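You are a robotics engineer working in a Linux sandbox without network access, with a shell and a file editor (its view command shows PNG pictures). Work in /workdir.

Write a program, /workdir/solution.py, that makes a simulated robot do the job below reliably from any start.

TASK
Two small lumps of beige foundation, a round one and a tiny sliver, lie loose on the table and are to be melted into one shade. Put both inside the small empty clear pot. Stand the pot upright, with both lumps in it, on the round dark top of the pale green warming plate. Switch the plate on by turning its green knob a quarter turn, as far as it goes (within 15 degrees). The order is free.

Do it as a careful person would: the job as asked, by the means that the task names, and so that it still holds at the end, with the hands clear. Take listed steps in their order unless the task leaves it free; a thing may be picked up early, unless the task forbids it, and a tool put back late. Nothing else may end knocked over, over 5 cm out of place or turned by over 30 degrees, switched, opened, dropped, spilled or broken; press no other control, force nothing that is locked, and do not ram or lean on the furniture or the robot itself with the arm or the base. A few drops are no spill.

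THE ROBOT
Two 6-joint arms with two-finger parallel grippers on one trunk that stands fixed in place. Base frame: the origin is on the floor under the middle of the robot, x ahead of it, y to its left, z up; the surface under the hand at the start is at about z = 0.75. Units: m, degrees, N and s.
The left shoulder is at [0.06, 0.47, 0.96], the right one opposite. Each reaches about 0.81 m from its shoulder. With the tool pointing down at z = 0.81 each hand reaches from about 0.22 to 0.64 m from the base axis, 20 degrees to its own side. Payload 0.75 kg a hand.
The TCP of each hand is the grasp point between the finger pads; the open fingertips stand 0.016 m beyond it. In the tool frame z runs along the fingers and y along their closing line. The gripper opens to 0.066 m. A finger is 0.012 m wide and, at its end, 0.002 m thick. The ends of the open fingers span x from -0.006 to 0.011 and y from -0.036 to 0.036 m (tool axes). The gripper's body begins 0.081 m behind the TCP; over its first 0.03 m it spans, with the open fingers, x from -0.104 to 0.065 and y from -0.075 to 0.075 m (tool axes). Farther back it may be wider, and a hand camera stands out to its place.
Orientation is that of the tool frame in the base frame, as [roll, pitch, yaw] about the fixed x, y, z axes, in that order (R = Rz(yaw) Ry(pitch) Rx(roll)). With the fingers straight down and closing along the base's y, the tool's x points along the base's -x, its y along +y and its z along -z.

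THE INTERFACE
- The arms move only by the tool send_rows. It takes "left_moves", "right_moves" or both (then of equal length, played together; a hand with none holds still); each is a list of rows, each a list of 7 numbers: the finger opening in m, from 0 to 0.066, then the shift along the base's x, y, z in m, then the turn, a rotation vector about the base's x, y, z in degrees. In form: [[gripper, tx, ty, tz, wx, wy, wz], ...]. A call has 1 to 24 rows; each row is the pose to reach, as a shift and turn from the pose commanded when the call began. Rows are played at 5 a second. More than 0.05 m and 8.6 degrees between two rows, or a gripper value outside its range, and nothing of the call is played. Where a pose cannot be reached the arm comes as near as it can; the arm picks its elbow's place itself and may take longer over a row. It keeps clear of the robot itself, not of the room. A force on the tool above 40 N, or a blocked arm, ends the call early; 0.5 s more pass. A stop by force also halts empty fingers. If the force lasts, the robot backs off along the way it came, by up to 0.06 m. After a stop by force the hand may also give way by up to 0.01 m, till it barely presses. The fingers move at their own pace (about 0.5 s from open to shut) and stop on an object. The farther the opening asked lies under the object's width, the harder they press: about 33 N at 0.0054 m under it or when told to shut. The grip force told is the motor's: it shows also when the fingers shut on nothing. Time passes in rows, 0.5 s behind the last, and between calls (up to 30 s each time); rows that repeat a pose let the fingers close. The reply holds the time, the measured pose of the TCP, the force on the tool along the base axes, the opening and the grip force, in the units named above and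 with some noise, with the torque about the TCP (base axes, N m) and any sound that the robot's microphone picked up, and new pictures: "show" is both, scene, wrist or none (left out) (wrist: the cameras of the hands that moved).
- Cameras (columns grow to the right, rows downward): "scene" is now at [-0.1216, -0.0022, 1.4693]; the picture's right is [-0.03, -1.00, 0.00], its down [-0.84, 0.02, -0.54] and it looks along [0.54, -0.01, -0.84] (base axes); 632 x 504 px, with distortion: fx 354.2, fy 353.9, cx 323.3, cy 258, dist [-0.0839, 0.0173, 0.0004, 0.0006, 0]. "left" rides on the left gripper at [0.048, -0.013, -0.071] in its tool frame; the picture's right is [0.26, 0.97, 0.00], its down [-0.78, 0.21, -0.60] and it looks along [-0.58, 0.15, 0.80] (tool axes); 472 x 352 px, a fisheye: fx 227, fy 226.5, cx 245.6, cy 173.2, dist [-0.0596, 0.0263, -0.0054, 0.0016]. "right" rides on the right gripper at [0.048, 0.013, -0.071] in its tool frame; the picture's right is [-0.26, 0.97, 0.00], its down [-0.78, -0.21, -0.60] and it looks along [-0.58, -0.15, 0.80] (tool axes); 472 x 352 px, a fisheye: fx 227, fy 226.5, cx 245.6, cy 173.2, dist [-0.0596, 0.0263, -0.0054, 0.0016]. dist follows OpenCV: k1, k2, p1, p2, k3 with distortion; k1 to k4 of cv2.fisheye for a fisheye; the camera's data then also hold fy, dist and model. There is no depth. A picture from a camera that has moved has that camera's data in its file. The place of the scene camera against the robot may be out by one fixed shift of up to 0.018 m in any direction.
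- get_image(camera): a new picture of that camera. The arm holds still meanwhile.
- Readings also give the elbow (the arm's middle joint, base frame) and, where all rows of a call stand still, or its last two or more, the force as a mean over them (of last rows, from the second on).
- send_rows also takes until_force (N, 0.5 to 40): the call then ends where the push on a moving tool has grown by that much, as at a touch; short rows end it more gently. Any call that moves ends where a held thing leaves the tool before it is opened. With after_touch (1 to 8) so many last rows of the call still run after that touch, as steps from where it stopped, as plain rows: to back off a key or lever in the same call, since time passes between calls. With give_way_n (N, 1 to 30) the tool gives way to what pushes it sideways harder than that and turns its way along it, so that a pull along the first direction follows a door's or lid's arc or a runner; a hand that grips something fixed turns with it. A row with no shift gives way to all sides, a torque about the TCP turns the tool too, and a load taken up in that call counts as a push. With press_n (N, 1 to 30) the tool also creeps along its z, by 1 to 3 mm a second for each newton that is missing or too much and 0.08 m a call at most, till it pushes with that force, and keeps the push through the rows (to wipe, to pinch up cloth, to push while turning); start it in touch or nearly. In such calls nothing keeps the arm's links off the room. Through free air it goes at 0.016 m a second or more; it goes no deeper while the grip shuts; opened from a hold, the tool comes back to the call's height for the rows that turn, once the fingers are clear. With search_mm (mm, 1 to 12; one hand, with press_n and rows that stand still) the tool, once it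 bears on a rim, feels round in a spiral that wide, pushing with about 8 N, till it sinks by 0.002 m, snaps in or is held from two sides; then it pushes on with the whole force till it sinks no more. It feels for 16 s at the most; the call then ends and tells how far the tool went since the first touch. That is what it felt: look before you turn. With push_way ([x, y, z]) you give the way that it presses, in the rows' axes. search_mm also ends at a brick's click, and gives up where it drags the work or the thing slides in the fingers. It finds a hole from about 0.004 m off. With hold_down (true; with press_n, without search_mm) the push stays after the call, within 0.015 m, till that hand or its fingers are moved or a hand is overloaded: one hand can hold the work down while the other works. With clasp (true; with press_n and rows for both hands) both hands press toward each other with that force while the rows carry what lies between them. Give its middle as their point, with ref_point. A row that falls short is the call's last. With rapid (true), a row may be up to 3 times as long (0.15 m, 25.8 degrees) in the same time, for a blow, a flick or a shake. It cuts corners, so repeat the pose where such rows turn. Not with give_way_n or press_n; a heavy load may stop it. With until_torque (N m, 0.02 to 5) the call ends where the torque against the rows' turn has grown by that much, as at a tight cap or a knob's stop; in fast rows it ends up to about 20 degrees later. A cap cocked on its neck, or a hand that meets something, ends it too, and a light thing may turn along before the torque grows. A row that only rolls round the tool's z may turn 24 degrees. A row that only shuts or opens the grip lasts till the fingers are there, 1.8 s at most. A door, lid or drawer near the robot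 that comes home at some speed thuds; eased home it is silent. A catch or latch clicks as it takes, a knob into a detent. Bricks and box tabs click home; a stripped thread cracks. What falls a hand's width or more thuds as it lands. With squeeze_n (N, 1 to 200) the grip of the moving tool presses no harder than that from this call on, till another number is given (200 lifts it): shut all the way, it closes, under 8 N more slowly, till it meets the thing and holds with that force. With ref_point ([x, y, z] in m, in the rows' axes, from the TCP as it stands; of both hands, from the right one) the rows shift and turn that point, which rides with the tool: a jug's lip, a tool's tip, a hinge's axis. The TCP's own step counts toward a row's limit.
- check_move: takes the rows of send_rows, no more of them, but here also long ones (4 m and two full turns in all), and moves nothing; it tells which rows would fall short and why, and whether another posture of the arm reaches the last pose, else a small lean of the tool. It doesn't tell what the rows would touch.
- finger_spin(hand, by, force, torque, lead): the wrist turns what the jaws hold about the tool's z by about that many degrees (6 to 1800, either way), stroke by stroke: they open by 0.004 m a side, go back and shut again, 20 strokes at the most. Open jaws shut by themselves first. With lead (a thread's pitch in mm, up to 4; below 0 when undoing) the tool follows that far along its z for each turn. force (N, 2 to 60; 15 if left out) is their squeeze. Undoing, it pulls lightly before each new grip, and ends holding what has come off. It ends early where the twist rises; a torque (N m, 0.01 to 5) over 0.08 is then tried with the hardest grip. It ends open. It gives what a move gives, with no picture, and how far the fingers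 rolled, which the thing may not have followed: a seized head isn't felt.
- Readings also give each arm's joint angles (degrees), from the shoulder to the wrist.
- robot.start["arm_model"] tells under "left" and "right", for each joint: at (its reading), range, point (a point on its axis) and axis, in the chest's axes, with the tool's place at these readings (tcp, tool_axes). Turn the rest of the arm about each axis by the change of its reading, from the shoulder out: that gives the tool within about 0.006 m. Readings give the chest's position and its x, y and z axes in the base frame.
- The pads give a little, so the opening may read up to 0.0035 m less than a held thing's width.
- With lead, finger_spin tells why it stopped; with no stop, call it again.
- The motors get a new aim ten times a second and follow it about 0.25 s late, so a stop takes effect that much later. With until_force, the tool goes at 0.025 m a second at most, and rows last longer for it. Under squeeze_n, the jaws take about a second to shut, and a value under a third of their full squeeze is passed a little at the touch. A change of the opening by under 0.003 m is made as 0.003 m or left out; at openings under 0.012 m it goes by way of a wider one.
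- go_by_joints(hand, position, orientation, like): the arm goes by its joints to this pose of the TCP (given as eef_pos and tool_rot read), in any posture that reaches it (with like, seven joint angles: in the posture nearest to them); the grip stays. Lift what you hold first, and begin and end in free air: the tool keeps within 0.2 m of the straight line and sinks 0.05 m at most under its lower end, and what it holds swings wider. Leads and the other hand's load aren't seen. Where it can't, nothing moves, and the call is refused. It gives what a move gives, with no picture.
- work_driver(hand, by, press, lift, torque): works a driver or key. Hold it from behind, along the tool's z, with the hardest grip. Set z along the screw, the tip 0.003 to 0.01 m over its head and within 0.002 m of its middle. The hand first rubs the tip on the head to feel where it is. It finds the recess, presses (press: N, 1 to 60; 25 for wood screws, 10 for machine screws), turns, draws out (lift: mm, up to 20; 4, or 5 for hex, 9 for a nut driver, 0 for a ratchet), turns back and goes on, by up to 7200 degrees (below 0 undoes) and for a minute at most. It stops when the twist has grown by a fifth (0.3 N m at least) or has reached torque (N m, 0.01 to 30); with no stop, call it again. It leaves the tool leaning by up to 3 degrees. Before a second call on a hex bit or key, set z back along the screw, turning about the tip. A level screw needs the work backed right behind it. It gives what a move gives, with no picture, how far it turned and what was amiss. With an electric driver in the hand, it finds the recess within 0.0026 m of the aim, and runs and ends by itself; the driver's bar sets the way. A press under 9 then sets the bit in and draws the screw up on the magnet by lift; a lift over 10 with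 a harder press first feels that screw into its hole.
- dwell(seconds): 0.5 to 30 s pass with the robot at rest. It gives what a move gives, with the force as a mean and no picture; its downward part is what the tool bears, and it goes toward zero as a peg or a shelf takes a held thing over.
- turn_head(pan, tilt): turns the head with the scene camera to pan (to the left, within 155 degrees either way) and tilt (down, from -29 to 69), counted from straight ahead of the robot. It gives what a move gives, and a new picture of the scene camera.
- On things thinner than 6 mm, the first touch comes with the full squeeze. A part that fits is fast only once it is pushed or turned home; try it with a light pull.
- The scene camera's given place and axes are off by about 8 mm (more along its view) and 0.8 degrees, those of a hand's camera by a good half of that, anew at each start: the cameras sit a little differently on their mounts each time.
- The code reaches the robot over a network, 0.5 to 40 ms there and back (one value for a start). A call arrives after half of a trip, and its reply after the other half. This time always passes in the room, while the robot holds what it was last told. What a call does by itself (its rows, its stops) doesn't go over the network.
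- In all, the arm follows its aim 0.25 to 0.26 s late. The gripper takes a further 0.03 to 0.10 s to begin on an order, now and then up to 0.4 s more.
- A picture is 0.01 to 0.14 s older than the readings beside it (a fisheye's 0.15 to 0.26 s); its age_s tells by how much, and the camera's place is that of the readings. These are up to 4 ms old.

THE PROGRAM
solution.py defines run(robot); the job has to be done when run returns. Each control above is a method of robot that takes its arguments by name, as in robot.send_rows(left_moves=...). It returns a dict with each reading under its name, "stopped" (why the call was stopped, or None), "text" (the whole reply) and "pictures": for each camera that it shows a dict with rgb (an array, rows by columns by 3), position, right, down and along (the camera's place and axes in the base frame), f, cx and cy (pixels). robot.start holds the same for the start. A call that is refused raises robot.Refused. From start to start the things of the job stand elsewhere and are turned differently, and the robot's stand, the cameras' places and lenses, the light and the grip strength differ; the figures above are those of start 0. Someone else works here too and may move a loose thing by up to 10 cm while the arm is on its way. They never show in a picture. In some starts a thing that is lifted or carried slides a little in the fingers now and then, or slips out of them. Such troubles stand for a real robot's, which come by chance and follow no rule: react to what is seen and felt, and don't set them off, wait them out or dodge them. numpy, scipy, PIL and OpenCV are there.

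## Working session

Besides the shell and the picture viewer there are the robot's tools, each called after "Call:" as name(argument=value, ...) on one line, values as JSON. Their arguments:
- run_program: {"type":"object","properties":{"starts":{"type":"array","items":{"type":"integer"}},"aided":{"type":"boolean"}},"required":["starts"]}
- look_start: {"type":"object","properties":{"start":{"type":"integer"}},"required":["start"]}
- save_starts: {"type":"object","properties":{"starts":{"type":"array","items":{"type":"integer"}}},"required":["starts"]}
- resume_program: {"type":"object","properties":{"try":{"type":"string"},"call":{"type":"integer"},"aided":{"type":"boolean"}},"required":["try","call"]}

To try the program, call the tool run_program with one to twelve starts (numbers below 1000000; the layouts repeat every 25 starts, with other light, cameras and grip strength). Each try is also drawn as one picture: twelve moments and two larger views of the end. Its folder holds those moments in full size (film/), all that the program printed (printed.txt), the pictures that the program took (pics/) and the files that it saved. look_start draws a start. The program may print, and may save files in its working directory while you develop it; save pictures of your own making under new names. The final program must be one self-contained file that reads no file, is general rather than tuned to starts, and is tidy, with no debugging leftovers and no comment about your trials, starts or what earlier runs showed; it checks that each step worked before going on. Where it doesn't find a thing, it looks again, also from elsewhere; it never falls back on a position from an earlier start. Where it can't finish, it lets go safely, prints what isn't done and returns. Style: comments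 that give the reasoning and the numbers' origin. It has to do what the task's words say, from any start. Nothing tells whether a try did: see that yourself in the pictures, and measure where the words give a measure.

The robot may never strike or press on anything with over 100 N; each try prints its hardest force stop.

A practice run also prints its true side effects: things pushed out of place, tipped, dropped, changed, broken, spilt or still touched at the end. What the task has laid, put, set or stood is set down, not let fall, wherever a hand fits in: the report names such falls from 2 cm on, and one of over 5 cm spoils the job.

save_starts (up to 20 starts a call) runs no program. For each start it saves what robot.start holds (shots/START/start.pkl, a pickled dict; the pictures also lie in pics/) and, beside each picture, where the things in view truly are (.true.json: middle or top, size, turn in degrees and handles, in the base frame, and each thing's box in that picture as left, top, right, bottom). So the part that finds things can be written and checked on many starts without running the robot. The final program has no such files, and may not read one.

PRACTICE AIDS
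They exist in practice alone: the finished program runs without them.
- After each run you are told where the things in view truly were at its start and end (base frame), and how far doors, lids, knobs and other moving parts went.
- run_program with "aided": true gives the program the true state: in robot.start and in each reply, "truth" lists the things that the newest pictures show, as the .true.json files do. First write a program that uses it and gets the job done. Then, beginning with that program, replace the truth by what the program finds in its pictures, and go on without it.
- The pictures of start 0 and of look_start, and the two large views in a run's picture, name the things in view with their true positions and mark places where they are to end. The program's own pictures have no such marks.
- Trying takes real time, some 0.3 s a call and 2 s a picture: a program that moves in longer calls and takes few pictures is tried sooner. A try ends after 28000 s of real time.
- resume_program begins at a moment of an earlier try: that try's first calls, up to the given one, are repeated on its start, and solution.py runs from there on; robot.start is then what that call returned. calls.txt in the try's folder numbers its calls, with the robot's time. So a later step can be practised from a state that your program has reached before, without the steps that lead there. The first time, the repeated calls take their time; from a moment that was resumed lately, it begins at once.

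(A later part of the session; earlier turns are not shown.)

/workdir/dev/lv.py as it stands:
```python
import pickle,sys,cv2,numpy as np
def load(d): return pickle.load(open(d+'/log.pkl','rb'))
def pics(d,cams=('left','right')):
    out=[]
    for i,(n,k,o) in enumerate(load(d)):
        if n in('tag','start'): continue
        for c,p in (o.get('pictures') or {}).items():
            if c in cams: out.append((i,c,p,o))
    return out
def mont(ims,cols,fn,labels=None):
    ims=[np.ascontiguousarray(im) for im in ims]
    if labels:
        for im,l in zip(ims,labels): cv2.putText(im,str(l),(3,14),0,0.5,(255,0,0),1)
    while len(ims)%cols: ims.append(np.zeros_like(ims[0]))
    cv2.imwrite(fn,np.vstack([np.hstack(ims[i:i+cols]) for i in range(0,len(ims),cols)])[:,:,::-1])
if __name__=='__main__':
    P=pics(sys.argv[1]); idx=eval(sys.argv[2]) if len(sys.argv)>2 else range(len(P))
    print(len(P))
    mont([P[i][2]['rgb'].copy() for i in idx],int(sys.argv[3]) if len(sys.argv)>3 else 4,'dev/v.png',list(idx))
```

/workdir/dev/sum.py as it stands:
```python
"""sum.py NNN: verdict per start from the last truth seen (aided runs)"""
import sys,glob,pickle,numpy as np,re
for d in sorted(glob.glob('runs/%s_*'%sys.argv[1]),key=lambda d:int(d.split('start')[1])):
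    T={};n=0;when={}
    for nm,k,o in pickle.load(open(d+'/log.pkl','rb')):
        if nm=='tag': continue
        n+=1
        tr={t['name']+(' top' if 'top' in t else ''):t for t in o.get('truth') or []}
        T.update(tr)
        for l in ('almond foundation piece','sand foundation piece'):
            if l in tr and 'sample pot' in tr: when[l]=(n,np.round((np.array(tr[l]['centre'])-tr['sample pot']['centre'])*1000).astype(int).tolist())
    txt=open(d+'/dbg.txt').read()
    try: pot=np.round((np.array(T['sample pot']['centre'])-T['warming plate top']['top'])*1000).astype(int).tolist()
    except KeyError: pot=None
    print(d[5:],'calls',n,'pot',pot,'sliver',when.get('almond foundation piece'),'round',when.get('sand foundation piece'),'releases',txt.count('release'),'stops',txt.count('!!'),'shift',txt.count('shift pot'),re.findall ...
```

Call:
run_program(starts=[200,201,202,203,205,208], aided=true)

```text
start 200: the program ran to its end; ended at 467 s after 295 calls; force stops 0; side effects: none; picture: runs/048_start200/film.png
truly, at the start (base frame, m): almond foundation piece middle [0.269, 0.1, 0.753]; sample pot middle [0.365, 0.198, 0.758], turned -40.0 degrees; sand foundation piece middle [0.289, 0.02, 0.756]; warming plate top [0.769, 0.229, 0.774], turned -108.0 degrees; warming plate knob middle [0.698, 0.218, 0.779], turned to 0.0 degrees (shut 0.0, open 90.0); green cosmetic spatula middle [0.489, -0.067, 0.756], turned 6.0 degrees; metal tamper middle [0.525, 0.12, 0.775], turned -90.0 degrees; foundation brush middle [0.435, 0.203, 0.757], turned 88.0 degrees; small lip brush middle [0.465, 0.191, 0.754], turned 93.0 degrees; palette lid middle [0.64, -0.1, 0.762], turned to -0.0 degrees (shut 0.0, open 175.0); black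 makeup palette middle [0.64, -0.1, 0.756], turned -89.0 degrees; sand cream pan middle [0.662, -0.073, 0.756], turned -90.0 degrees; sand foundation stick middle [0.613, -0.227, 0.784], turned 90.0 degrees; white work board middle [0.57, -0.245, 0.751], turned -88.0 degrees; cocoa cream pan middle [0.691, -0.071, 0.756], turned -90.0 degrees; amber cream pan middle [0.692, -0.1, 0.756], turned -90.0 degrees
truly, at the end (base frame, m): sample pot middle [0.759, 0.223, 0.783], turned -13.0 degrees; sand foundation piece middle [0.755, 0.222, 0.783]; warming plate top [0.762, 0.223, 0.774], turned -108.0 degrees; warming plate knob middle [0.692, 0.213, 0.779], turned to 90.0 degrees (shut 0.0, open 90.0); foundation brush middle [0.435, 0.203, 0.757], turned 88.0 degrees; cocoa foundation stick middle [0.63, -0.456, 0.784], turned 90.0 degrees; chestnut foundation stick middle [0.627, -0.415, 0.784], turned 90.0 degrees; small lip brush middle [0.465, 0.191, 0.754], turned 93.0 degrees; amber foundation stick middle [0.623, -0.379, 0.784], turned 90.0 degrees
truly, parts that move: warming plate knob turns from 0 (shut) to 90 (open) degrees: 0 at the start, 0 to 90 on the way, 90 at the end; palette lid turns from 0 (shut) to 175 (open) degrees: -0 at the start, -0 to -0 on the way, -0 at the end; sand foundation slides from 0 (shut) to 15 (open) mm: -0 at the start, -0 to -0 on the way, -0 at the end; sand stick twist base turns from 0 (shut) to 900 (open) degrees: -0 at the start, -0 to -0 on the way, -0 at the end; top organiser drawer slides from 0 (shut) to 90 (open) mm: 0 at the start, 0 to 0 on the way, 0 at the end; middle organiser drawer slides from 0 (shut) to 90 (open) mm: 0 at the start, 0 to 0 on the way, 0 at the end; bottom organiser drawer slides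 from 0 (shut) to 90 (open) mm: 0 at the start, 0 to 0 on the way, 0 at the end

start 201: the program ran to its end; ended at 420 s after 292 calls; force stops 2, the hardest at 41 N; side effects: none; picture: runs/048_start201/film.png
truly, at the start (base frame, m): almond foundation piece middle [0.269, 0.1, 0.753]; sample pot middle [0.255, 0.152, 0.758], turned -94.0 degrees; sand foundation piece middle [0.289, 0.02, 0.756]; warming plate top [0.657, 0.249, 0.774], turned -58.0 degrees; warming plate knob middle [0.619, 0.188, 0.779], turned to 0.0 degrees (shut 0.0, open 90.0); green cosmetic spatula middle [0.489, -0.067, 0.756], turned 6.0 degrees; metal tamper middle [0.525, 0.12, 0.775], turned -90.0 degrees; foundation brush middle [0.435, 0.203, 0.757], turned 88.0 degrees; small lip brush middle [0.465, 0.191, 0.754], turned 93.0 degrees; palette lid middle [0.64, -0.1, 0.762], turned to -0.0 degrees (shut 0.0, open 175.0); black makeup palette middle [0.64, -0.1, 0.756], turned -89.0 degrees; sand cream pan middle [0.662, -0.073, 0.756], turned -90.0 degrees; sand foundation stick middle [0.613, -0.227, 0.784], turned 90.0 degrees; white work board middle [0.57, -0.245, 0.751], turned -88.0 degrees; warming plate middle [0.646, 0.242, 0.762], turned -58.0 degrees; cocoa cream pan middle [0.691, -0.071, 0.756], turned -90.0 degrees
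truly, at the end (base frame, m): sample pot middle [0.658, 0.242, 0.783], turned -56.0 degrees; sand foundation piece middle [0.655, 0.238, 0.785]; warming plate top [0.659, 0.241, 0.774], turned -58.0 degrees; warming plate knob middle [0.622, 0.18, 0.779], turned to 90.0 degrees (shut 0.0, open 90.0); green cosmetic spatula middle [0.489, -0.067, 0.756], turned 6.0 degrees; metal tamper middle [0.525, 0.12, 0.775], turned -90.0 degrees; palette lid middle [0.64, -0.1, 0.762], turned to -0.0 degrees (shut 0.0, open 175.0); sand foundation middle [0.613, -0.227, 0.797], slid to -0.0 (shut 0.0, open 0.015); black makeup palette middle [0.64, -0.1, 0.756], turned -89.0 degrees; small lip brush middle [0.465, 0.191, 0.754], turned 93.0 degrees; foundation brush middle [0.435, 0.203, 0.757], turned 88.0 degrees; sand foundation stick middle [0.613, -0.227, 0.784], turned 90.0 degrees; white work board middle [0.57, -0.245, 0.751], turned -88.0 degrees; sand cream pan middle [0.662, -0.073, 0.756], turned -90.0 degrees; sand stick twist base middle [0.613, -0.227, 0.753], turned to -0.0 degrees (shut 0.0, open 900.0); almond foundation stick middle [0.616, -0.27, 0.784], turned 90.0 degrees
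truly, parts that move: warming plate knob turns from 0 (shut) to 90 (open) degrees: 0 at the start, 0 to 90 on the way, 90 at the end; palette lid turns from 0 (shut) to 175 (open) degrees: -0 at the start, -0 to -0 on the way, -0 at the end; sand stick twist base turns from 0 (shut) to 900 (open) degrees: -0 at the start, -0 to -0 on the way, -0 at the end; sand foundation slides from 0 (shut) to 15 (open) mm: -0 at the start, -0 to -0 on the way, -0 at the end; almond foundation slides from 0 (shut) to 15 (open) mm: -0 at the start, -0 to -0 on the way, -0 at the end; top organiser drawer slides from 0 (shut) to 90 (open) mm: 0 at the start, 0 to 0 on the way, 0 at the end; middle organiser drawer slides from 0 (shut) to 90 (open) mm: 0 at the start, 0 to 0 on the way, 0 at the end; bottom organiser drawer slides from 0 (shut) to 90 (open) mm: 0 at the start, 0 to 0 on the way, 0 at the end
Setback: a move ended early: stopped in row 15 (left hand): the force on the tool passed its limit at 40 N (the readings are from after the stop) (hand on the other arm); the commanded pose is now the measured one

start 202: the program ran to its end; ended at 365 s after 237 calls; force stops 0; side effects: none; picture: runs/048_start202/film.png
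truly, at the start (base frame, m): almond foundation piece middle [0.269, 0.05, 0.753]; sample pot middle [0.318, 0.127, 0.758], turned 134.0 degrees; sand foundation piece middle [0.288, -0.03, 0.756]; warming plate top [0.769, 0.179, 0.774], turned -170.0 degrees; warming plate knob middle [0.726, 0.236, 0.779], turned to 0.0 degrees (shut 0.0, open 90.0); green cosmetic spatula middle [0.489, -0.117, 0.756], turned 6.0 degrees; foundation brush middle [0.435, 0.153, 0.757], turned 88.0 degrees; metal tamper middle [0.525, 0.07, 0.775], turned -90.0 degrees; small lip brush middle [0.466, 0.14, 0.754], turned 93.0 degrees
truly, at the end (base frame, m): sample pot middle [0.751, 0.194, 0.783], turned 165.0 degrees; sand foundation piece middle [0.747, 0.191, 0.785]; warming plate top [0.756, 0.192, 0.774], turned -177.0 degrees; warming plate knob middle [0.72, 0.254, 0.779], turned to 89.9 degrees (shut 0.0, open 90.0); amber foundation stick middle [0.622, -0.429, 0.784], turned 90.0 degrees; chestnut foundation stick middle [0.626, -0.465, 0.784], turned 90.0 degrees; toffee foundation stick middle [0.617, -0.394, 0.784], turned 90.0 degrees; cocoa foundation stick middle [0.63, -0.506, 0.784], turned 90.0 degrees; almond foundation middle [0.616, -0.32, 0.797], slid to -0.0 (shut 0.0, open 0.015); honey foundation stick middle [0.62, -0.36, 0.784], turned 90.0 degrees
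truly, parts that move: warming plate knob turns from 0 (shut) to 90 (open) degrees: 0 at the start, 0 to 90 on the way, 89.9 at the end; toffee foundation slides from 0 (shut) to 15 (open) mm: -0 at the start, -0 to -0 on the way, -0 at the end; honey foundation slides from 0 (shut) to 15 (open) mm: -0 at the start, -0 to -0 on the way, -0 at the end; almond foundation slides from 0 (shut) to 15 (open) mm: -0 at the start, -0 to -0 on the way, -0 at the end; palette lid turns from 0 (shut) to 175 (open) degrees: -0 at the start, -0 to -0 on the way, -0 at the end; sand foundation slides from 0 (shut) to 15 (open) mm: -0 at the start, -0 to -0 on the way, -0 at the end; sand stick twist base turns from 0 (shut) to 900 (open) degrees: -0 at the start, -0 to -0 on the way, -0 at the end; amber foundation slides from 0 (shut) to 15 (open) mm: -0 at the start, -0 to -0 on the way, -0 at the end

start 203: the program ran to its end; ended at 450 s after 301 calls; force stops 1, the hardest at 40 N; side effects: none; picture: runs/048_start203/film.png
truly, at the start (base frame, m): almond foundation piece middle [0.319, 0.1, 0.753]; sample pot middle [0.263, 0.076, 0.758], turned -145.0 degrees; sand foundation piece middle [0.339, 0.02, 0.756]; warming plate top [0.819, 0.229, 0.774], turned -179.0 degrees; warming plate knob middle [0.785, 0.292, 0.779], turned to 0.0 degrees (shut 0.0, open 90.0); foundation brush middle [0.485, 0.203, 0.757], turned 88.0 degrees; small lip brush middle [0.516, 0.19, 0.754], turned 93.0 degrees; metal tamper middle [0.575, 0.12, 0.775], turned -90.0 degrees; green cosmetic spatula middle [0.539, -0.067, 0.756], turned 6.0 degrees
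truly, at the end (base frame, m): sample pot middle [0.766, 0.248, 0.783], turned -98.0 degrees; sand foundation piece middle [0.764, 0.252, 0.786]; warming plate top [0.781, 0.241, 0.774], turned -171.0 degrees; warming plate knob middle [0.739, 0.299, 0.779], turned to 90.0 degrees (shut 0.0, open 90.0); foundation brush middle [0.485, 0.203, 0.757], turned 88.0 degrees
truly, parts that move: warming plate knob turns from 0 (shut) to 90 (open) degrees: 0 at the start, 0 to 90 on the way, 90 at the end; palette lid turns from 0 (shut) to 175 (open) degrees: -0 at the start, -0 to -0 on the way, -0 at the end; sand foundation slides from 0 (shut) to 15 (open) mm: -0 at the start, -0 to -0 on the way, -0 at the end; sand stick twist base turns from 0 (shut) to 900 (open) degrees: -0 at the start, -0 to -0 on the way, -0 at the end; top organiser drawer slides from 0 (shut) to 90 (open) mm: 0 at the start, 0 to 0 on the way, 0 at the end; middle organiser drawer slides from 0 (shut) to 90 (open) mm: 0 at the start, 0 to 0 on the way, 0 at the end; bottom organiser drawer slides from 0 (shut) to 90 (open) mm: 0 at the start, 0 to 0 on the way, 0 at the end

start 205: the program ran to its end; ended at 493 s after 333 calls; force stops 0; side effects: none; picture: runs/048_start205/film.png
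truly, at the start (base frame, m): sample pot middle [0.286, -0.013, 0.758], turned -78.0 degrees; sand foundation piece middle [0.289, 0.02, 0.756]; warming plate top [0.768, 0.229, 0.774], turned -87.0 degrees; warming plate knob middle [0.706, 0.194, 0.779], turned to 0.0 degrees (shut 0.0, open 90.0); foundation brush middle [0.435, 0.203, 0.757], turned 88.0 degrees; small lip brush middle [0.465, 0.191, 0.754], turned 93.0 degrees; metal tamper middle [0.525, 0.12, 0.775], turned -90.0 degrees; green cosmetic spatula middle [0.489, -0.067, 0.756], turned 6.0 degrees; brush cup middle [0.75, 0.38, 0.795], turned -90.0 degrees; warming plate middle [0.755, 0.228, 0.762], turned -87.0 degrees; warming plate cord middle [0.84, 0.286, 0.757]; sand foundation middle [0.613, -0.227, 0.797], slid to -0.0 (shut 0.0, open 0.015); warming plate plug middle [0.887, 0.29, 0.818], turned -90.0 degrees
truly, at the end (base frame, m): almond foundation piece middle [0.758, 0.221, 0.78]; sample pot middle [0.752, 0.227, 0.783], turned -30.0 degrees; sand foundation piece middle [0.75, 0.229, 0.783]; warming plate top [0.758, 0.225, 0.774], turned -91.0 degrees; warming plate knob middle [0.693, 0.194, 0.779], turned to 90.0 degrees (shut 0.0, open 90.0); foundation brush middle [0.435, 0.203, 0.757], turned 88.0 degrees; cocoa foundation stick middle [0.63, -0.456, 0.784], turned 90.0 degrees; chestnut foundation stick middle [0.627, -0.415, 0.784], turned 90.0 degrees; amber foundation stick middle [0.623, -0.379, 0.784], turned 90.0 degrees; small lip brush middle [0.465, 0.191, 0.754], turned 93.0 degrees
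truly, parts that move: warming plate knob turns from 0 (shut) to 90 (open) degrees: 0 at the start, 0 to 90 on the way, 90 at the end; sand foundation slides from 0 (shut) to 15 (open) mm: -0 at the start, -0 to -0 on the way, -0 at the end; palette lid turns from 0 (shut) to 175 (open) degrees: -0 at the start, -0 to -0 on the way, -0 at the end; sand stick twist base turns from 0 (shut) to 900 (open) degrees: -0 at the start, -0 to -0 on the way, -0 at the end; top organiser drawer slides from 0 (shut) to 90 (open) mm: 0 at the start, 0 to 0 on the way, 0 at the end; middle organiser drawer slides from 0 (shut) to 90 (open) mm: 0 at the start, 0 to 0 on the way, 0 at the end; bottom organiser drawer slides from 0 (shut) to 90 (open) mm: 0 at the start, 0 to 0 on the way, 0 at the end
Setback: did not come up with the fingers: sliver

start 208: the program ran to its end; ended at 437 s after 304 calls; force stops 0; side effects: none; picture: runs/048_start208/film.png
truly, at the start (base frame, m): sample pot middle [0.277, -0.033, 0.758], turned 175.0 degrees; sand foundation piece middle [0.338, -0.03, 0.756]; warming plate top [0.659, 0.195, 0.774], turned -61.0 degrees; warming plate knob middle [0.618, 0.137, 0.779], turned to 0.0 degrees (shut 0.0, open 90.0); foundation brush middle [0.485, 0.153, 0.757], turned 88.0 degrees; small lip brush middle [0.516, 0.14, 0.754], turned 93.0 degrees; metal tamper middle [0.575, 0.07, 0.775], turned -90.0 degrees; green cosmetic spatula middle [0.539, -0.117, 0.756], turned 6.0 degrees; warming plate middle [0.647, 0.189, 0.762], turned -61.0 degrees
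truly, at the end (base frame, m): sample pot middle [0.657, 0.194, 0.783], turned -143.0 degrees; sand foundation piece middle [0.659, 0.196, 0.785]; warming plate top [0.659, 0.193, 0.774], turned -64.0 degrees; warming plate knob middle [0.616, 0.136, 0.779], turned to 90.0 degrees (shut 0.0, open 90.0)
truly, parts that move: warming plate knob turns from 0 (shut) to 90 (open) degrees: 0 at the start, 0 to 90 on the way, 90 at the end; palette lid turns from 0 (shut) to 175 (open) degrees: -0 at the start, -0 to -0 on the way, -0 at the end; sand foundation slides from 0 (shut) to 15 (open) mm: -0 at the start, -0 to -0 on the way, -0 at the end; top organiser drawer slides from 0 (shut) to 90 (open) mm: 0 at the start, 0 to 0 on the way, 0 at the end; middle organiser drawer slides from 0 (shut) to 90 (open) mm: 0 at the start, 0 to 0 on the way, 0 at the end; bottom organiser drawer slides from 0 (shut) to 90 (open) mm: 0 at the start, 0 to 0 on the way, 0 at the end
```

```bash
cd /workdir && python dev/sum.py 048; python - <<'E'
import pickle,numpy as np
L=pickle.load(open('runs/048_start201/log.pkl','rb'))
for i in range(0,6):
    n,k,o=L[i]
    print(i,n,{a:b for a,b in k.items() if 'moves' not in a})
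    print(o['text'][:1100]); print('stopped:',o.get('stopped')); print()
E
```

```text
048_start200 calls 296 pot [-3, 0, 9] sliver (296, [10, 1, 1]) round (296, [-4, -1, 0]) releases 5 stops 0 shift 0 []
048_start201 calls 293 pot [-1, 1, 9] sliver (293, [2, 1, -5]) round (293, [-3, -4, 2]) releases 5 stops 1 shift 1 [('[5]', "Setback('a move ended early: stopped in row 15 (left hand): the force on the tool passed its limit at 40 N (the readings are from after the stop) (hand on the other arm); the commanded pose is now the measured one') ")]
048_start202 calls 238 pot [-5, 2, 9] sliver (191, [4, 8, -4]) round (238, [-4, -3, 2]) releases 2 stops 0 shift 0 []
048_start203 calls 302 pot [-15, 7, 9] sliver (255, [0, -3, -4]) round (302, [-2, 4, 3]) releases 2 stops 1 shift 1 []
048_start205 calls 334 pot [-6, 2, 9] sliver (334, [6, -6, -3]) round (334, [-2, 2, 0]) releases 3 stops 0 shift 1 [('[154]', "Setback('did not come up with the fingers: sliver') ")]
048_start208 calls 305 pot [-2, 1, 9] sliver (281, [-1, -7, -4]) round (305, [2, 2, 2]) releases 3 stops 0 shift 1 []
0 start {}
clock: 0.0
left_eef_pos: [0.3818, 0.3688, 1.0492]
left_tool_rot: [179.8, -0.6, -180.0]
left_contact_force: [0.4, -0.1, -0.6]
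left_moment: [0.0, 0.01, -0.01]
left_finger_gap: 0.0661
left_grasp_force: 0.1
left_joint angles: [17.5, -3.8, 0.0, 96.5, 0.0, 87.9, 17.4]
left_elbow: [0.0983, 0.4581, 1.2631]
right_eef_pos: [0.3539, -0.0065, 0.9902]
right_tool_rot: [-179.3, -0.5, -179.9]
right_contact_force: [-0.2, 0.2, 0.4]
right_moment: [-0.06, -0.04, -0.01]
right_finger_gap: 0.0661
right_grasp_force: 0.0
right_joint angles: [57.6, 46.9, 0.0, 29.9, 0.1, 104.1, 57.5]
right_elbow: [0.199, -0.2509, 1.121]
chest position: [-0.0001, 0.0, 0.96]
chest axes: [[1.0, 0.0, 0.0], [0.0, 1.0, 0.0], [0.0, 0.0, 1.0]]
head pan, tilt: [-5.3, 60.5]
stopped: None

1 go_by_joints {'hand': 'left', 'position': [0.28400000000000003, 0.47, 1.056], 'orientation': [180.0, 0.0, 180.0]}
clock: 1.2
left_eef_pos: [0.2876, 0.4689, 1.0517]
left_tool_rot: [180.0, -1.0, -179.9]
left_contact_force: [12.4, -0.5, 5.6]
left_moment: [-0.02, -0.38, 0.08]
left_finger_gap: 0.0661
left_grasp_force: 0.1
left_joint angles: [0.3, -24.2, 0.0, 115.4, 0.0, 89.8, 0.4]
left_elbow: [-0.009, 0.4701, 1.258]
right_eef_pos: [0.3532, -0.0062, 0.9902]
right_tool_rot: [-179.4, -0.7, -179.8]
right_contact_force: [0.4, 2.4, 1.0]
right_moment: [-0.01, -0.11, -0.03]
right_finger_gap: 0.0661
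right_grasp_force: 0.0
right_joint angles: [57.6, 46.9, 0.0, 29.9, 0.3, 104.1, 57.5]
right_elbow: [0.199, -0.2509, 1.121]
chest position: [-0.0001, 0.0, 0.96]
chest axes: [[1.0, 0.0, 0.0], [0.0, 1.0, 0.0], [0.0, 0.0, 1.0]]
head pan, tilt: [-5.3, 60.5]
stopped: None

2 go_by_joints {'hand': 'right', 'position': [0.28400000000000003, -0.47, 1.056], 'orientation': [180.0, 0.0, 180.0]}
clock: 2.3
left_eef_pos: [0.2867, 0.4694, 1.0512]
left_tool_rot: [-180.0, -1.1, -180.0]
left_contact_force: [-2.8, -0.3, -2.7]
left_moment: [0.05, -0.28, 0.03]
left_finger_gap: 0.0661
left_grasp_force: 0.0
left_joint angles: [0.2, -24.3, 0.0, 115.6, 0.0, 89.8, 0.2]
left_elbow: [-0.009, 0.4701, 1.258]
right_eef_pos: [0.3706, -0.0328, 0.9929]
right_tool_rot: [-178.5, -1.4, -179.2]
right_contact_force: [-20.9, -27.2, -11.3]
right_moment: [0.23, -0.33, 0.01]
right_finger_gap: 0.0661
right_grasp_force: 0.0
right_joint angles: [54.5, 43.1, 0.0, 36.5, 0.3, 102.4, 53.7]
right_elbow: [0.204, -0.2681, 1.1379]
chest position: [-0.0001, 0.0, 0.96]
chest axes: [[1.0, 0.0, 0.0], [0.0, 1.0, 0.0], [0.0, 0.0, 1.0]]
head pan, tilt: [-5.3, 60.5]
stops so far: 1, the hardest at 41 N
stopped (right hand): the force on the tool passed its limit at 41 N (the readings are from after the stop); the commanded pose is now the measured one
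stopped: stopped (right hand): the force on the tool passed its limit at 41 N (the readings are from after the stop); the commanded pose is now the measured one

3 turn_head {'pan': 0, 'tilt': 50}
clock: 3.4
left_eef_pos: [0.2867, 0.4695, 1.0512]
left_tool_rot: [-180.0, -1.1, -180.0]
left_contact_force: [-2.6, -0.2, -2.4]
left_moment: [0.05, -0.23, 0.01]
left_finger_gap: 0.0661
left_grasp_force: 0.0
left_joint angles: [0.2, -24.3, 0.0, 115.6, 0.0, 89.8, 0.2]
left_elbow: [-0.009, 0.4701, 1.258]
right_eef_pos: [0.3705, -0.0311, 0.9926]
right_tool_rot: [-178.6, -1.3, -179.2]
right_contact_force: [-15.4, -23.0, -7.9]
right_moment: [0.26, -0.2, 0.05]
right_finger_gap: 0.0661
right_grasp_force: 0.0
right_joint angles: [54.6, 43.4, 0.0, 36.1, 0.3, 102.5, 53.8]
right_elbow: [0.2039, -0.2671, 1.1369]
chest position: [-0.0001, 0.0, 0.96]
chest axes: [[1.0, 0.0, 0.0], [0.0, 1.0, 0.0], [0.0, 0.0, 1.0]]
head pan, tilt: [0.0, 49.9]
stops so far: 1, the hardest at 41 N
stopped: None

4 send_rows {}
clock: 7.5
left_eef_pos: [0.327, 0.1296, 0.9321]
left_tool_rot: [179.6, -0.7, 132.4]
left_contact_force: [11.0, -14.7, 0.9]
left_moment: [0.28, 0.17, -0.02]
left_finger_gap: 0.0661
left_grasp_force: 0.0
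left_joint angles: [52.1, 18.3, 0.0, 90.1, -0.4, 72.4, 4.5]
left_elbow: [0.1529, 0.3513, 1.226]
right_eef_pos: [0.3918, -0.0505, 0.9887]
right_tool_rot: [-176.6, -0.9, 178.4]
right_contact_force: [14.5, 18.0, 7.9]
right_moment: [-0.4, 0.12, -0.03]
right_finger_gap: 0.0661
right_grasp_force: 0.1
right_joint angles: [52.2, 44.1, 0.0, 35.5, -1.3, 103.7, 53.4]
right_elbow: [0.2139, -0.271, 1.134]
left joints allow a turn about the tool's z of: [180.0, -170.0]
chest position: [-0.0001, 0.0, 0.96]
chest axes: [[1.0, -0.0001, 0.0], [0.0001, 1.0, -0.0001], [0.0, 0.0001, 1.0]]
head pan, tilt: [0.0, 49.9]
stops so far: 2, the hardest at 41 N
stopped in row 15 (left hand): the force on the tool passed its limit at 40 N (the readings are from after the stop) (hand on the other arm); the commanded pose is now the measured one
stopped: stopped in row 15 (left hand): the force on the tool passed its limit at 40 N (the readings are from after the stop) (hand on the other arm); the commanded pose is now the measured one

5 go_by_joints {'hand': 'left', 'position': [0.3287227716591943, 0.12759814938639918, 0.9414541757222814], 'orientation': [179.67646169609841, 0.76519293452457, 132.33940731996253], 'like': [52.1, 18.3, 0.0, 90.1, -0.4, 72.4, 4.5]}
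clock: 8.3
left_eef_pos: [0.327, 0.1316, 0.9333]
left_tool_rot: [179.6, -0.4, 132.4]
left_contact_force: [-9.5, 14.7, -5.5]
left_moment: [-0.28, -0.14, -0.05]
left_finger_gap: 0.0661
left_grasp_force: 0.1
left_joint angles: [51.9, 17.8, 0.0, 90.6, -0.4, 72.1, 4.4]
left_elbow: [0.1509, 0.3531, 1.228]
right_eef_pos: [0.3919, -0.05, 0.9872]
right_tool_rot: [-176.5, -0.9, 178.4]
right_contact_force: [17.6, 21.2, 9.1]
right_moment: [-0.23, 0.29, -0.04]
right_finger_gap: 0.0661
right_grasp_force: 0.0
right_joint angles: [52.2, 44.1, 0.0, 35.8, -1.3, 103.5, 53.4]
right_elbow: [0.2139, -0.271, 1.134]
chest position: [-0.0001, 0.0, 0.96]
chest axes: [[1.0, 0.0, 0.0], [0.0, 1.0, 0.0], [0.0, 0.0, 1.0]]
head pan, tilt: [0.0, 49.9]
stops so far: 2, the hardest at 41 N
stopped: None
```

```bash
cd /workdir && ls shots | wc -l; python - <<'E'
import pickle,glob,numpy as np,re
S={}
for f in glob.glob('shots/*/start.pkl'):
    s=pickle.load(open(f,'rb')); S[int(f.split('/')[1])]=(s['left_joint angles'],s['right_joint angles'],s['left_eef_pos'],s['right_eef_pos'])
seen=set()
for f in sorted(glob.glob('runs/*/log.pkl'),reverse=True):
    n=int(re.search(r'start(\d+)',f).group(1))
    if n in S or 'resume' in f: continue
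    try: L=pickle.load(open(f,'rb'))
    except Exception as e: continue
    s=L[0][2]
    if s.get('clock',1)>0: continue
    S[n]=(s['left_joint angles'],s['right_joint angles'],s['left_eef_pos'],s['right_eef_pos'])
print(len(S))
for n,v in sorted(S.items(),key=lambda kv:min(kv[1][0][3],kv[1][1][3]))[:25]:
    print(n,v[0][3],v[1][3],v[2],v[3])
A=np.array([np.r_[v[2],v[3]] for v in S.values()]); print(A.min(0),A.max(0))
pickle.dump(S,open('dev/startposes.pkl','wb'))
E
```

```text
25
109
24 97.9 14.2 [0.4108, 0.3781, 1.0074] [0.2903, -0.0087, 1.0732]
97 107.4 17.7 [0.3578, 0.4338, 1.0302] [0.2904, -0.0055, 1.0674]
18 98.7 20.1 [0.3357, 0.3113, 1.0589] [0.2898, 0.0097, 1.0411]
89 109.9 27.1 [0.3574, 0.4113, 1.011] [0.288, 0.0357, 0.9846]
21 107.1 29.0 [0.4007, 0.4433, 0.9764] [0.2851, 0.0476, 0.9496]
2 98.2 29.3 [0.3484, 0.3723, 1.0752] [0.289, -0.023, 1.0805]
201 96.5 29.9 [0.3818, 0.3688, 1.0492] [0.3539, -0.0065, 0.9902]
200 103.7 31.1 [0.3476, 0.4233, 1.0593] [0.3539, -0.0046, 0.9832]
16 88.1 32.1 [0.3568, 0.2184, 1.0291] [0.2897, -0.0219, 1.0742]
29 32.9 95.2 [0.2894, 0.0191, 1.0686] [0.3561, -0.2889, 1.0449]
91 85.0 33.1 [0.3928, 0.3342, 1.0831] [0.2897, -0.0235, 1.0746]
22 104.7 36.3 [0.3986, 0.4179, 0.9919] [0.2896, -0.0212, 1.0657]
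43 110.4 36.8 [0.3183, 0.3646, 1.0353] [0.289, -0.027, 1.0734]
46 114.0 37.2 [0.3211, 0.3595, 1.0085] [0.2865, 0.0375, 0.9495]
107 92.4 37.4 [0.3831, 0.2927, 1.0335] [0.3532, -0.0233, 1.0042]
72 85.1 37.7 [0.4283, 0.4013, 1.0639] [0.2893, -0.0233, 1.065]
90 95.2 39.7 [0.3789, 0.3707, 1.0605] [0.289, 0.0121, 0.9992]
88 111.3 41.0 [0.3553, 0.4191, 1.0062] [0.2873, 0.0316, 0.95]
79 41.2 97.0 [0.2892, 0.0209, 1.0521] [0.3844, -0.2589, 0.9739]
75 109.4 41.6 [0.344, 0.3236, 0.9929] [0.2894, -0.0187, 1.0475]
65 94.9 41.8 [0.3645, 0.3955, 1.0832] [0.2893, 0.0013, 1.0121]
69 107.6 41.9 [0.347, 0.381, 1.0283] [0.2898, -0.0115, 1.0349]
76 95.3 42.5 [0.4118, 0.3367, 1.0039] [0.3525, -0.0238, 0.9894]
53 94.5 43.3 [0.3396, 0.244, 1.0322] [0.2892, -0.0209, 1.0469]
61 107.0 43.8 [0.3537, 0.4024, 1.0307] [0.352, -0.0355, 1.007]
[ 0.2877  0.0191  0.9745  0.271  -0.34    0.9494] [0.4651 0.4539 1.0832 0.4107 0.0476 1.0805]
```

```bash
cd /workdir && python - <<'E'
import pickle,glob,numpy as np,re
for n in (24,97,18,89,21,2,200,16,29,91,22,43,107):
    fs=sorted(glob.glob('runs/*_start%d/log.pkl'%n))
    for f in fs[-2:]:
        L=[e for e in pickle.load(open(f,'rb')) if e[0]!='tag']
        out=[]
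        for i in range(0,4):
            nme,k,o=L[i]
            out.append((nme,k.get('hand',''),o.get('clock'),o.get('left_joint angles',[0]*7)[3],o.get('right_joint angles',[0]*7)[3],(o.get('stopped') or '')[:90]))
        print(f,out)
E
```

```text
runs/021_start24/log.pkl [('start', '', 0.0, 97.9, 14.2, ''), ('go_by_joints', 'left', 1.2, 115.6, 13.1, ''), ('go_by_joints', 'right', 3.9, 115.8, 115.7, ''), ('turn_head', '', 5.2, 115.9, 115.7, '')]
runs/028_start24/log.pkl [('start', '', 0.0, 97.9, 14.2, ''), ('go_by_joints', 'left', 1.2, 115.6, 13.1, ''), ('go_by_joints', 'right', 3.9, 115.8, 115.6, ''), ('turn_head', '', 5.2, 115.8, 115.8, '')]
runs/046_start97/log.pkl [('start', '', 0.0, 107.4, 17.7, ''), ('go_by_joints', 'left', 1.0, 115.5, 19.6, ''), ('go_by_joints', 'right', 3.7, 115.7, 115.6, ''), ('turn_head', '', 4.8, 115.7, 115.7, '')]
runs/026_start18/log.pkl [('start', '', 0.0, 98.7, 20.1, ''), ('go_by_joints', 'left', 1.3, 115.5, 20.8, ''), ('go_by_joints', 'right', 3.9, 115.7, 115.6, ''), ('turn_head', '', 5.3, 115.8, 115.7, '')]
runs/045_start89/log.pkl [('start', '', 0.0, 109.9, 27.1, ''), ('go_by_joints', 'left', 1.1, 115.6, 28.2, ''), ('go_by_joints', 'right', 3.5, 115.8, 115.6, ''), ('turn_head', '', 4.8, 115.8, 115.6, '')]
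runs/028_start21/log.pkl [('start', '', 0.0, 107.1, 29.0, ''), ('go_by_joints', 'left', 1.2, 115.6, 29.6, ''), ('go_by_joints', 'right', 3.6, 115.8, 115.6, ''), ('turn_head', '', 5.0, 115.8, 115.7, '')]
runs/029_start21/log.pkl [('start', '', 0.0, 107.1, 29.0, ''), ('go_by_joints', 'left', 1.2, 115.5, 29.6, ''), ('go_by_joints', 'right', 3.6, 115.7, 115.5, ''), ('turn_head', '', 5.0, 115.7, 115.6, '')]
runs/025_start2/log.pkl [('start', '', 0.0, 98.2, 29.3, ''), ('go_by_joints', 'left', 1.1, 115.3, 29.6, ''), ('go_by_joints', 'right', 3.5, 115.5, 115.6, ''), ('turn_head', '', 4.7, 115.6, 115.7, '')]
runs/029_start2/log.pkl [('start', '', 0.0, 98.2, 29.3, ''), ('go_by_joints', 'left', 1.1, 115.3, 29.6, ''), ('go_by_joints', 'right', 3.5, 115.6, 115.6, ''), ('turn_head', '', 4.7, 115.7, 115.7, '')]
runs/048_start200/log.pkl [('start', '', 0.0, 103.7, 31.1, ''), ('go_by_joints', 'left', 1.0, 115.4, 31.1, ''), ('go_by_joints', 'right', 3.4, 115.6, 115.5, ''), ('turn_head', '', 4.5, 115.6, 115.6, '')]
runs/025_start16/log.pkl [('start', '', 0.0, 88.1, 32.1, ''), ('go_by_joints', 'left', 1.5, 115.7, 32.1, ''), ('go_by_joints', 'right', 3.9, 115.8, 115.6, ''), ('turn_head', '', 5.3, 115.9, 115.7, '')]
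runs/029_start16/log.pkl [('start', '', 0.0, 88.1, 32.1, ''), ('go_by_joints', 'left', 1.5, 115.7, 32.1, ''), ('go_by_joints', 'right', 3.9, 115.8, 115.6, ''), ('turn_head', '', 5.3, 115.9, 115.7, '')]
runs/028_start29/log.pkl [('start', '', 0.0, 32.9, 95.2, ''), ('go_by_joints', 'left', 2.4, 115.5, 95.3, ''), ('go_by_joints', 'right', 3.7, 115.7, 115.4, ''), ('turn_head', '', 4.9, 115.7, 115.7, '')]
runs/046_start91/log.pkl [('start', '', 0.0, 85.0, 33.1, ''), ('go_by_joints', 'left', 1.3, 115.5, 33.2, ''), ('go_by_joints', 'right', 3.6, 115.7, 115.6, ''), ('turn_head', '', 5.0, 115.7, 115.7, '')]
runs/028_start22/log.pkl [('start', '', 0.0, 104.7, 36.3, ''), ('go_by_joints', 'left', 1.2, 115.5, 36.2, ''), ('go_by_joints', 'right', 3.5, 115.8, 115.5, ''), ('turn_head', '', 4.8, 115.8, 115.8, '')]
runs/029_start22/log.pkl [('start', '', 0.0, 104.7, 36.3, ''), ('go_by_joints', 'left', 1.2, 115.5, 36.2, ''), ('go_by_joints', 'right', 3.5, 115.8, 115.5, ''), ('turn_head', '', 4.8, 115.8, 115.8, '')]
runs/038_start43/log.pkl [('start', '', 0.0, 110.4, 36.8, ''), ('go_by_joints', 'left', 1.2, 115.7, 36.8, ''), ('go_by_joints', 'right', 3.4, 115.8, 115.6, ''), ('turn_head', '', 4.6, 115.8, 115.8, '')]
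runs/046_start107/log.pkl [('start', '', 0.0, 92.4, 37.4, ''), ('go_by_joints', 'left', 1.3, 115.7, 37.8, ''), ('go_by_joints', 'right', 3.6, 115.8, 115.6, ''), ('turn_head', '', 4.7, 115.8, 115.7, '')]
```

```bash
cd /workdir && for s in 200 202 203 205 208; do echo == $s; grep -n "go_by\|turn_head\|check_move" runs/047_start$s/calls.txt | cut -d: -f2 | tr '\n' ';'; echo; done; ls runs/047_start202/pics | grep png | tr '\n' ' '; cat runs/047_start202/pics/$(ls runs/047_start202/pics | grep json | tail -1) | head -c 900; cat dev/cv.py
```

```text
== 200
1 1.0 s go_by_joints;2 3.4 s go_by_joints;3 4.5 s turn_head;24 39.8 s go_by_joints;25 40.8 s turn_head;99 166.5 s check_move;123 195.6 s go_by_joints;124 196.6 s turn_head;138 222.9 s check_move;198 309.7 s check_move;244 372.8 s check_move;286 442.3 s go_by_joints;
== 202
1 1.4 s go_by_joints;2 3.4 s go_by_joints;3 4.7 s turn_head;24 40.2 s go_by_joints;25 41.3 s turn_head;44 75.2 s go_by_joints;49 88.2 s go_by_joints;50 89.3 s turn_head;107 189.1 s check_move;167 274.6 s check_move;220 347.6 s check_move;221 347.6 s check_move;304 464.2 s go_by_joints;
== 203
1 1.4 s go_by_joints;2 3.3 s go_by_joints;3 4.5 s turn_head;24 40.0 s go_by_joints;25 41.0 s turn_head;121 200.6 s check_move;182 286.8 s check_move;233 355.8 s check_move;234 355.8 s check_move;300 442.3 s go_by_joints;302 444.1 s go_by_joints;304 447.6 s go_by_joints;307 453.1 s go_by_joints;311 464.1 s go_by_joints;312 465.1 s turn_head;319 481.1 s go_by_joints;
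== 205
1 1.6 s go_by_joints;2 3.5 s go_by_joints;3 4.6 s turn_head;26 41.6 s go_by_joints;27 42.6 s turn_head;90 154.9 s check_move;91 155.0 s check_move;125 196.0 s check_move;254 386.4 s check_move;301 452.3 s check_move;348 525.5 s go_by_joints;
== 208
1 1.7 s go_by_joints;2 3.6 s go_by_joints;3 4.8 s turn_head;26 41.5 s go_by_joints;27 42.5 s turn_head;86 143.3 s check_move;254 406.3 s check_move;277 434.5 s go_by_joints;319 492.9 s check_move;320 492.9 s check_move;321 493.0 s check_move;401 602.1 s go_by_joints;
000_left.png 000_right.png 000_scene.png 003_scene.png 006_left.png 009_left.png 013_left.png 016_left.png 018_left.png 021_left.png 023_left.png 026_left.png 028_left.png 030_scene.png 034_left.png 036_left.png 046_left.png 049_left.png 062_scene.png 066_left.png 068_left.png 077_left.png 080_left.png 093_left.png 096_left.png 109_left.png 111_left.png 123_left.png 128_left.png 130_left.png 136_left.png 147_left.png 152_left.png 154_left.png 158_left.png 162_left.png 167_left.png 181_left.png 183_left.png 187_left.png 189_left.png 192_left.png 197_left.png 202_left.png 213_left.png 219_left.png 222_left.png 226_left.png 229_left.png 237_left.png 241_left.png 243_left.png 246_left.png 248_left.png 252_left.png 260_left.png 295_left.png 299_left.png 321_left.png 340_left.png 341_left.png {"position": [0.6075, 0.2737, 0.9412], "right": [0.0759, 0.9849, -0.1554], "down": [0.5114, 0.0954, 0.854], "along": [0.856, -0.1443, -0.4965], "f": 227.0, "cx": 245.6, "cy": 173.2, "fy": 226.5, "dist": [-0.0596, 0.0263, -0.0054, 0.0016], "model": "fisheye", "age_s": 0.212}"""cv.py RUN calls [cols] [crop]: pictures by call number"""
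import sys,pickle,cv2,numpy as np
sys.path.insert(0,'/workdir/dev')
from lv import mont
L=[e for e in pickle.load(open(sys.argv[1]+'/log.pkl','rb')) if e[0]!='tag']
ims=[];lab=[]
for i in eval(sys.argv[2]):
    while not L[i][2].get('pictures'): i+=1
    c,p=list(L[i][2]['pictures'].items())[0]; im=p['rgb']
    if c=='scene': im=cv2.resize(im[140:340,140:408],(472,352),interpolation=cv2.INTER_CUBIC)
    if len(sys.argv)>4: im=cv2.resize(im[50:200,170:330],None,fx=2,fy=2,interpolation=cv2.INTER_CUBIC)
    ims.append(im.copy()); lab.append(i)
mont(ims,int(sys.argv[3]) if len(sys.argv)>3 else 4,'dev/v.png',lab)
```

```bash
cd /workdir && cat > dev/pv.py <<'E'
"""pv.py RUN lo hi cols [crop]: saved pictures by number range"""
import sys,glob,cv2,os,numpy as np
sys.path.insert(0,'/workdir/dev')
from lv import mont
ims=[];lab=[]
for f in sorted(glob.glob(sys.argv[1]+'/pics/*.png')):
    n=int(os.path.basename(f)[:3])
    if not int(sys.argv[2])<=n<=int(sys.argv[3]) or 'scene' in f: continue
    im=cv2.imread(f)[:,:,::-1]
    if len(sys.argv)>5: im=cv2.resize(im[50:200,170:330],None,fx=1.3,fy=1.3,interpolation=cv2.INTER_CUBIC)
    ims.append(im.copy()); lab.append(n)
mont(ims,int(sys.argv[4]),'dev/v.png',lab)
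E
python dev/pv.py runs/047_start208 100 330 8 1
```

```text
(no output)
```

View /workdir/dev/v.png

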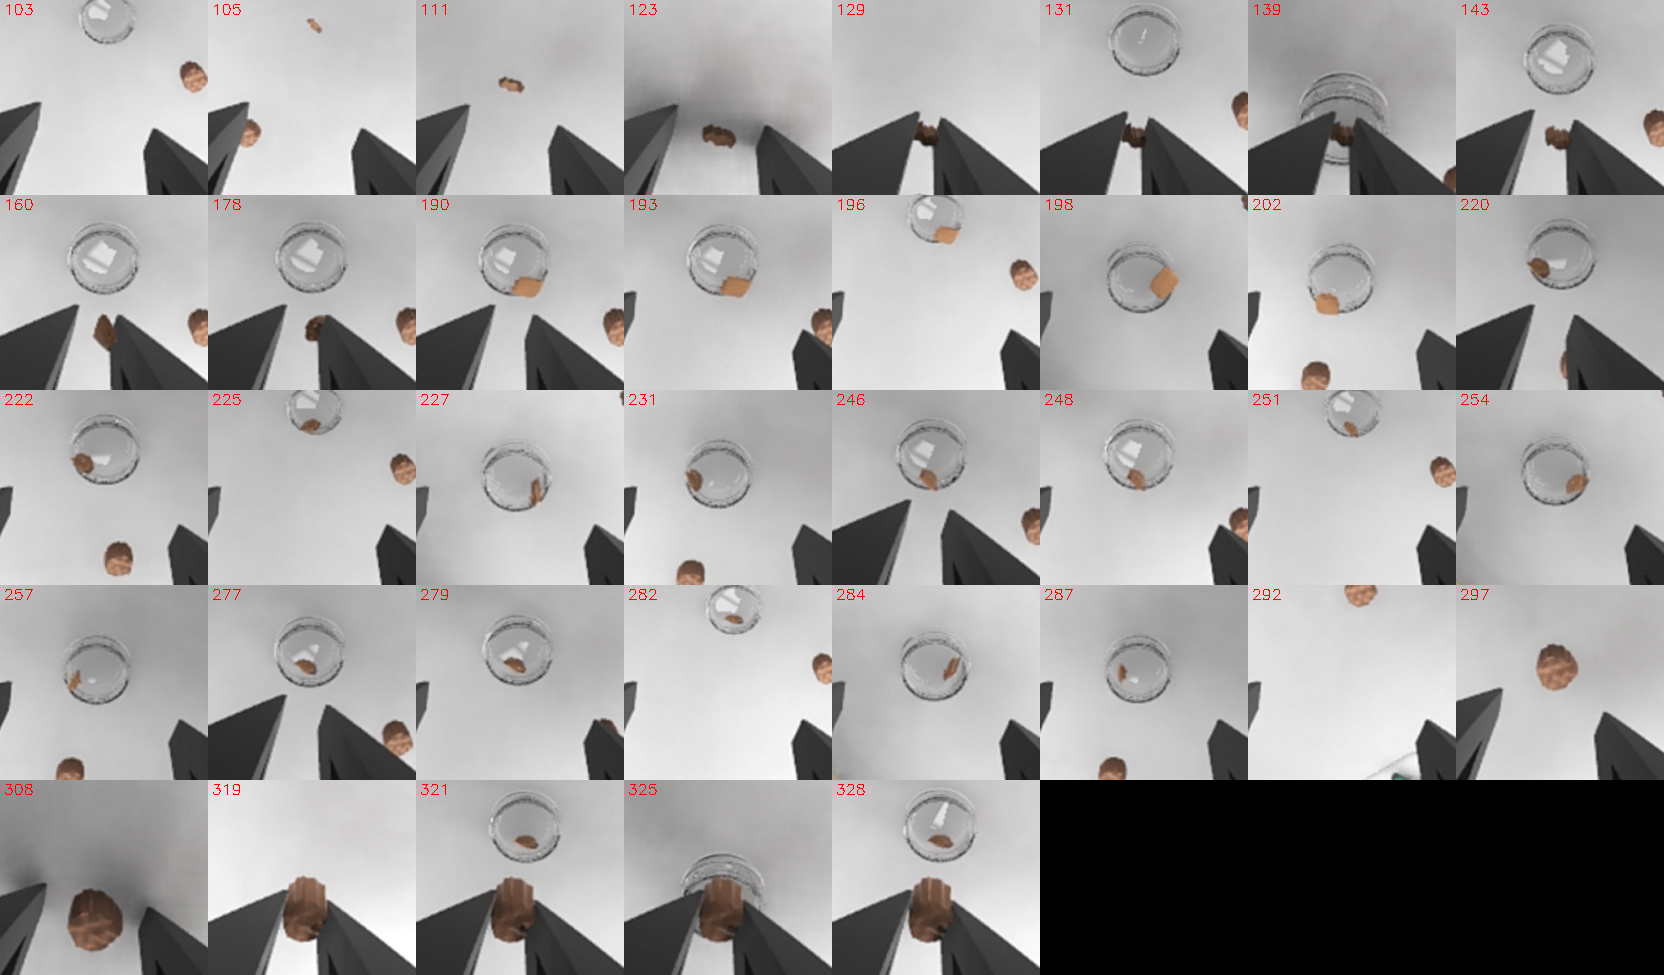

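```bash
cd /workdir && cat > dev/stops.py <<'E'
import pickle,glob,sys,numpy as np,re
from multiprocessing import Pool
def one(f):
    try: L=[e for e in pickle.load(open(f,'rb')) if e[0]!='tag']
    except Exception as e: return []
    out=[]
    for i,(n,k,o) in enumerate(L):
        s=o.get('stopped')
        if s and n!='start':
            h=k.get('hand') or ('left' if 'left_moves' in k else 'right')
            out.append('%s %d %s elbow %.0f gap %.3f %s'%(f.split('/')[1],i,n,o[h+'_joint angles'][3]-11.23,o[h+'_finger_gap'],re.sub(r'\(the readings.*?\)|; the commanded.*|stopped','',s)[:110]))
    return out
fs=[f for f in sorted(glob.glob('runs/*/log.pkl')) if int(f.split('/')[1][:3])>=int(sys.argv[1])]
print(len(fs))
with Pool(4) as p:
    for r in p.map(one,fs):
        for l in r: print(l)
E
python dev/stops.py 36
```

```text
84
036_start20 36 send_rows elbow 54 gap 0.007  in row 1 (left hand): the force on the tool passed its limit at 40 N 
042_start53 56 send_rows elbow 32 gap 0.021  in row 10 (left hand): the force on the tool passed its limit at 40 N 
042_start53 76 send_rows elbow 33 gap 0.021  in row 9 (left hand): the force on the tool passed its limit at 40 N 
042_start53 284 send_rows elbow 28 gap 0.048  in row 7 (left hand): the force on the tool passed its limit at 40 N 
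042_start65 72 send_rows elbow 32 gap 0.021  in row 7 (left hand): the force on the tool passed its limit at 40 N 
044_start81 79 send_rows elbow 32 gap 0.021  in row 6 (left hand): the force on the tool passed its limit at 40 N 
045_start82 354 send_rows elbow 32 gap 0.048  in row 3 (left hand): the force on the tool passed its limit at 40 N 
048_start201 2 go_by_joints elbow 25 gap 0.066  (right hand): the force on the tool passed its limit at 41 N 
048_start201 4 send_rows elbow 79 gap 0.066  in row 15 (left hand): the force on the tool passed its limit at 40 N  (hand on the other arm)
048_start203 102 send_rows elbow 32 gap 0.021  in row 7 (left hand): the force on the tool passed its limit at 40 N 
```

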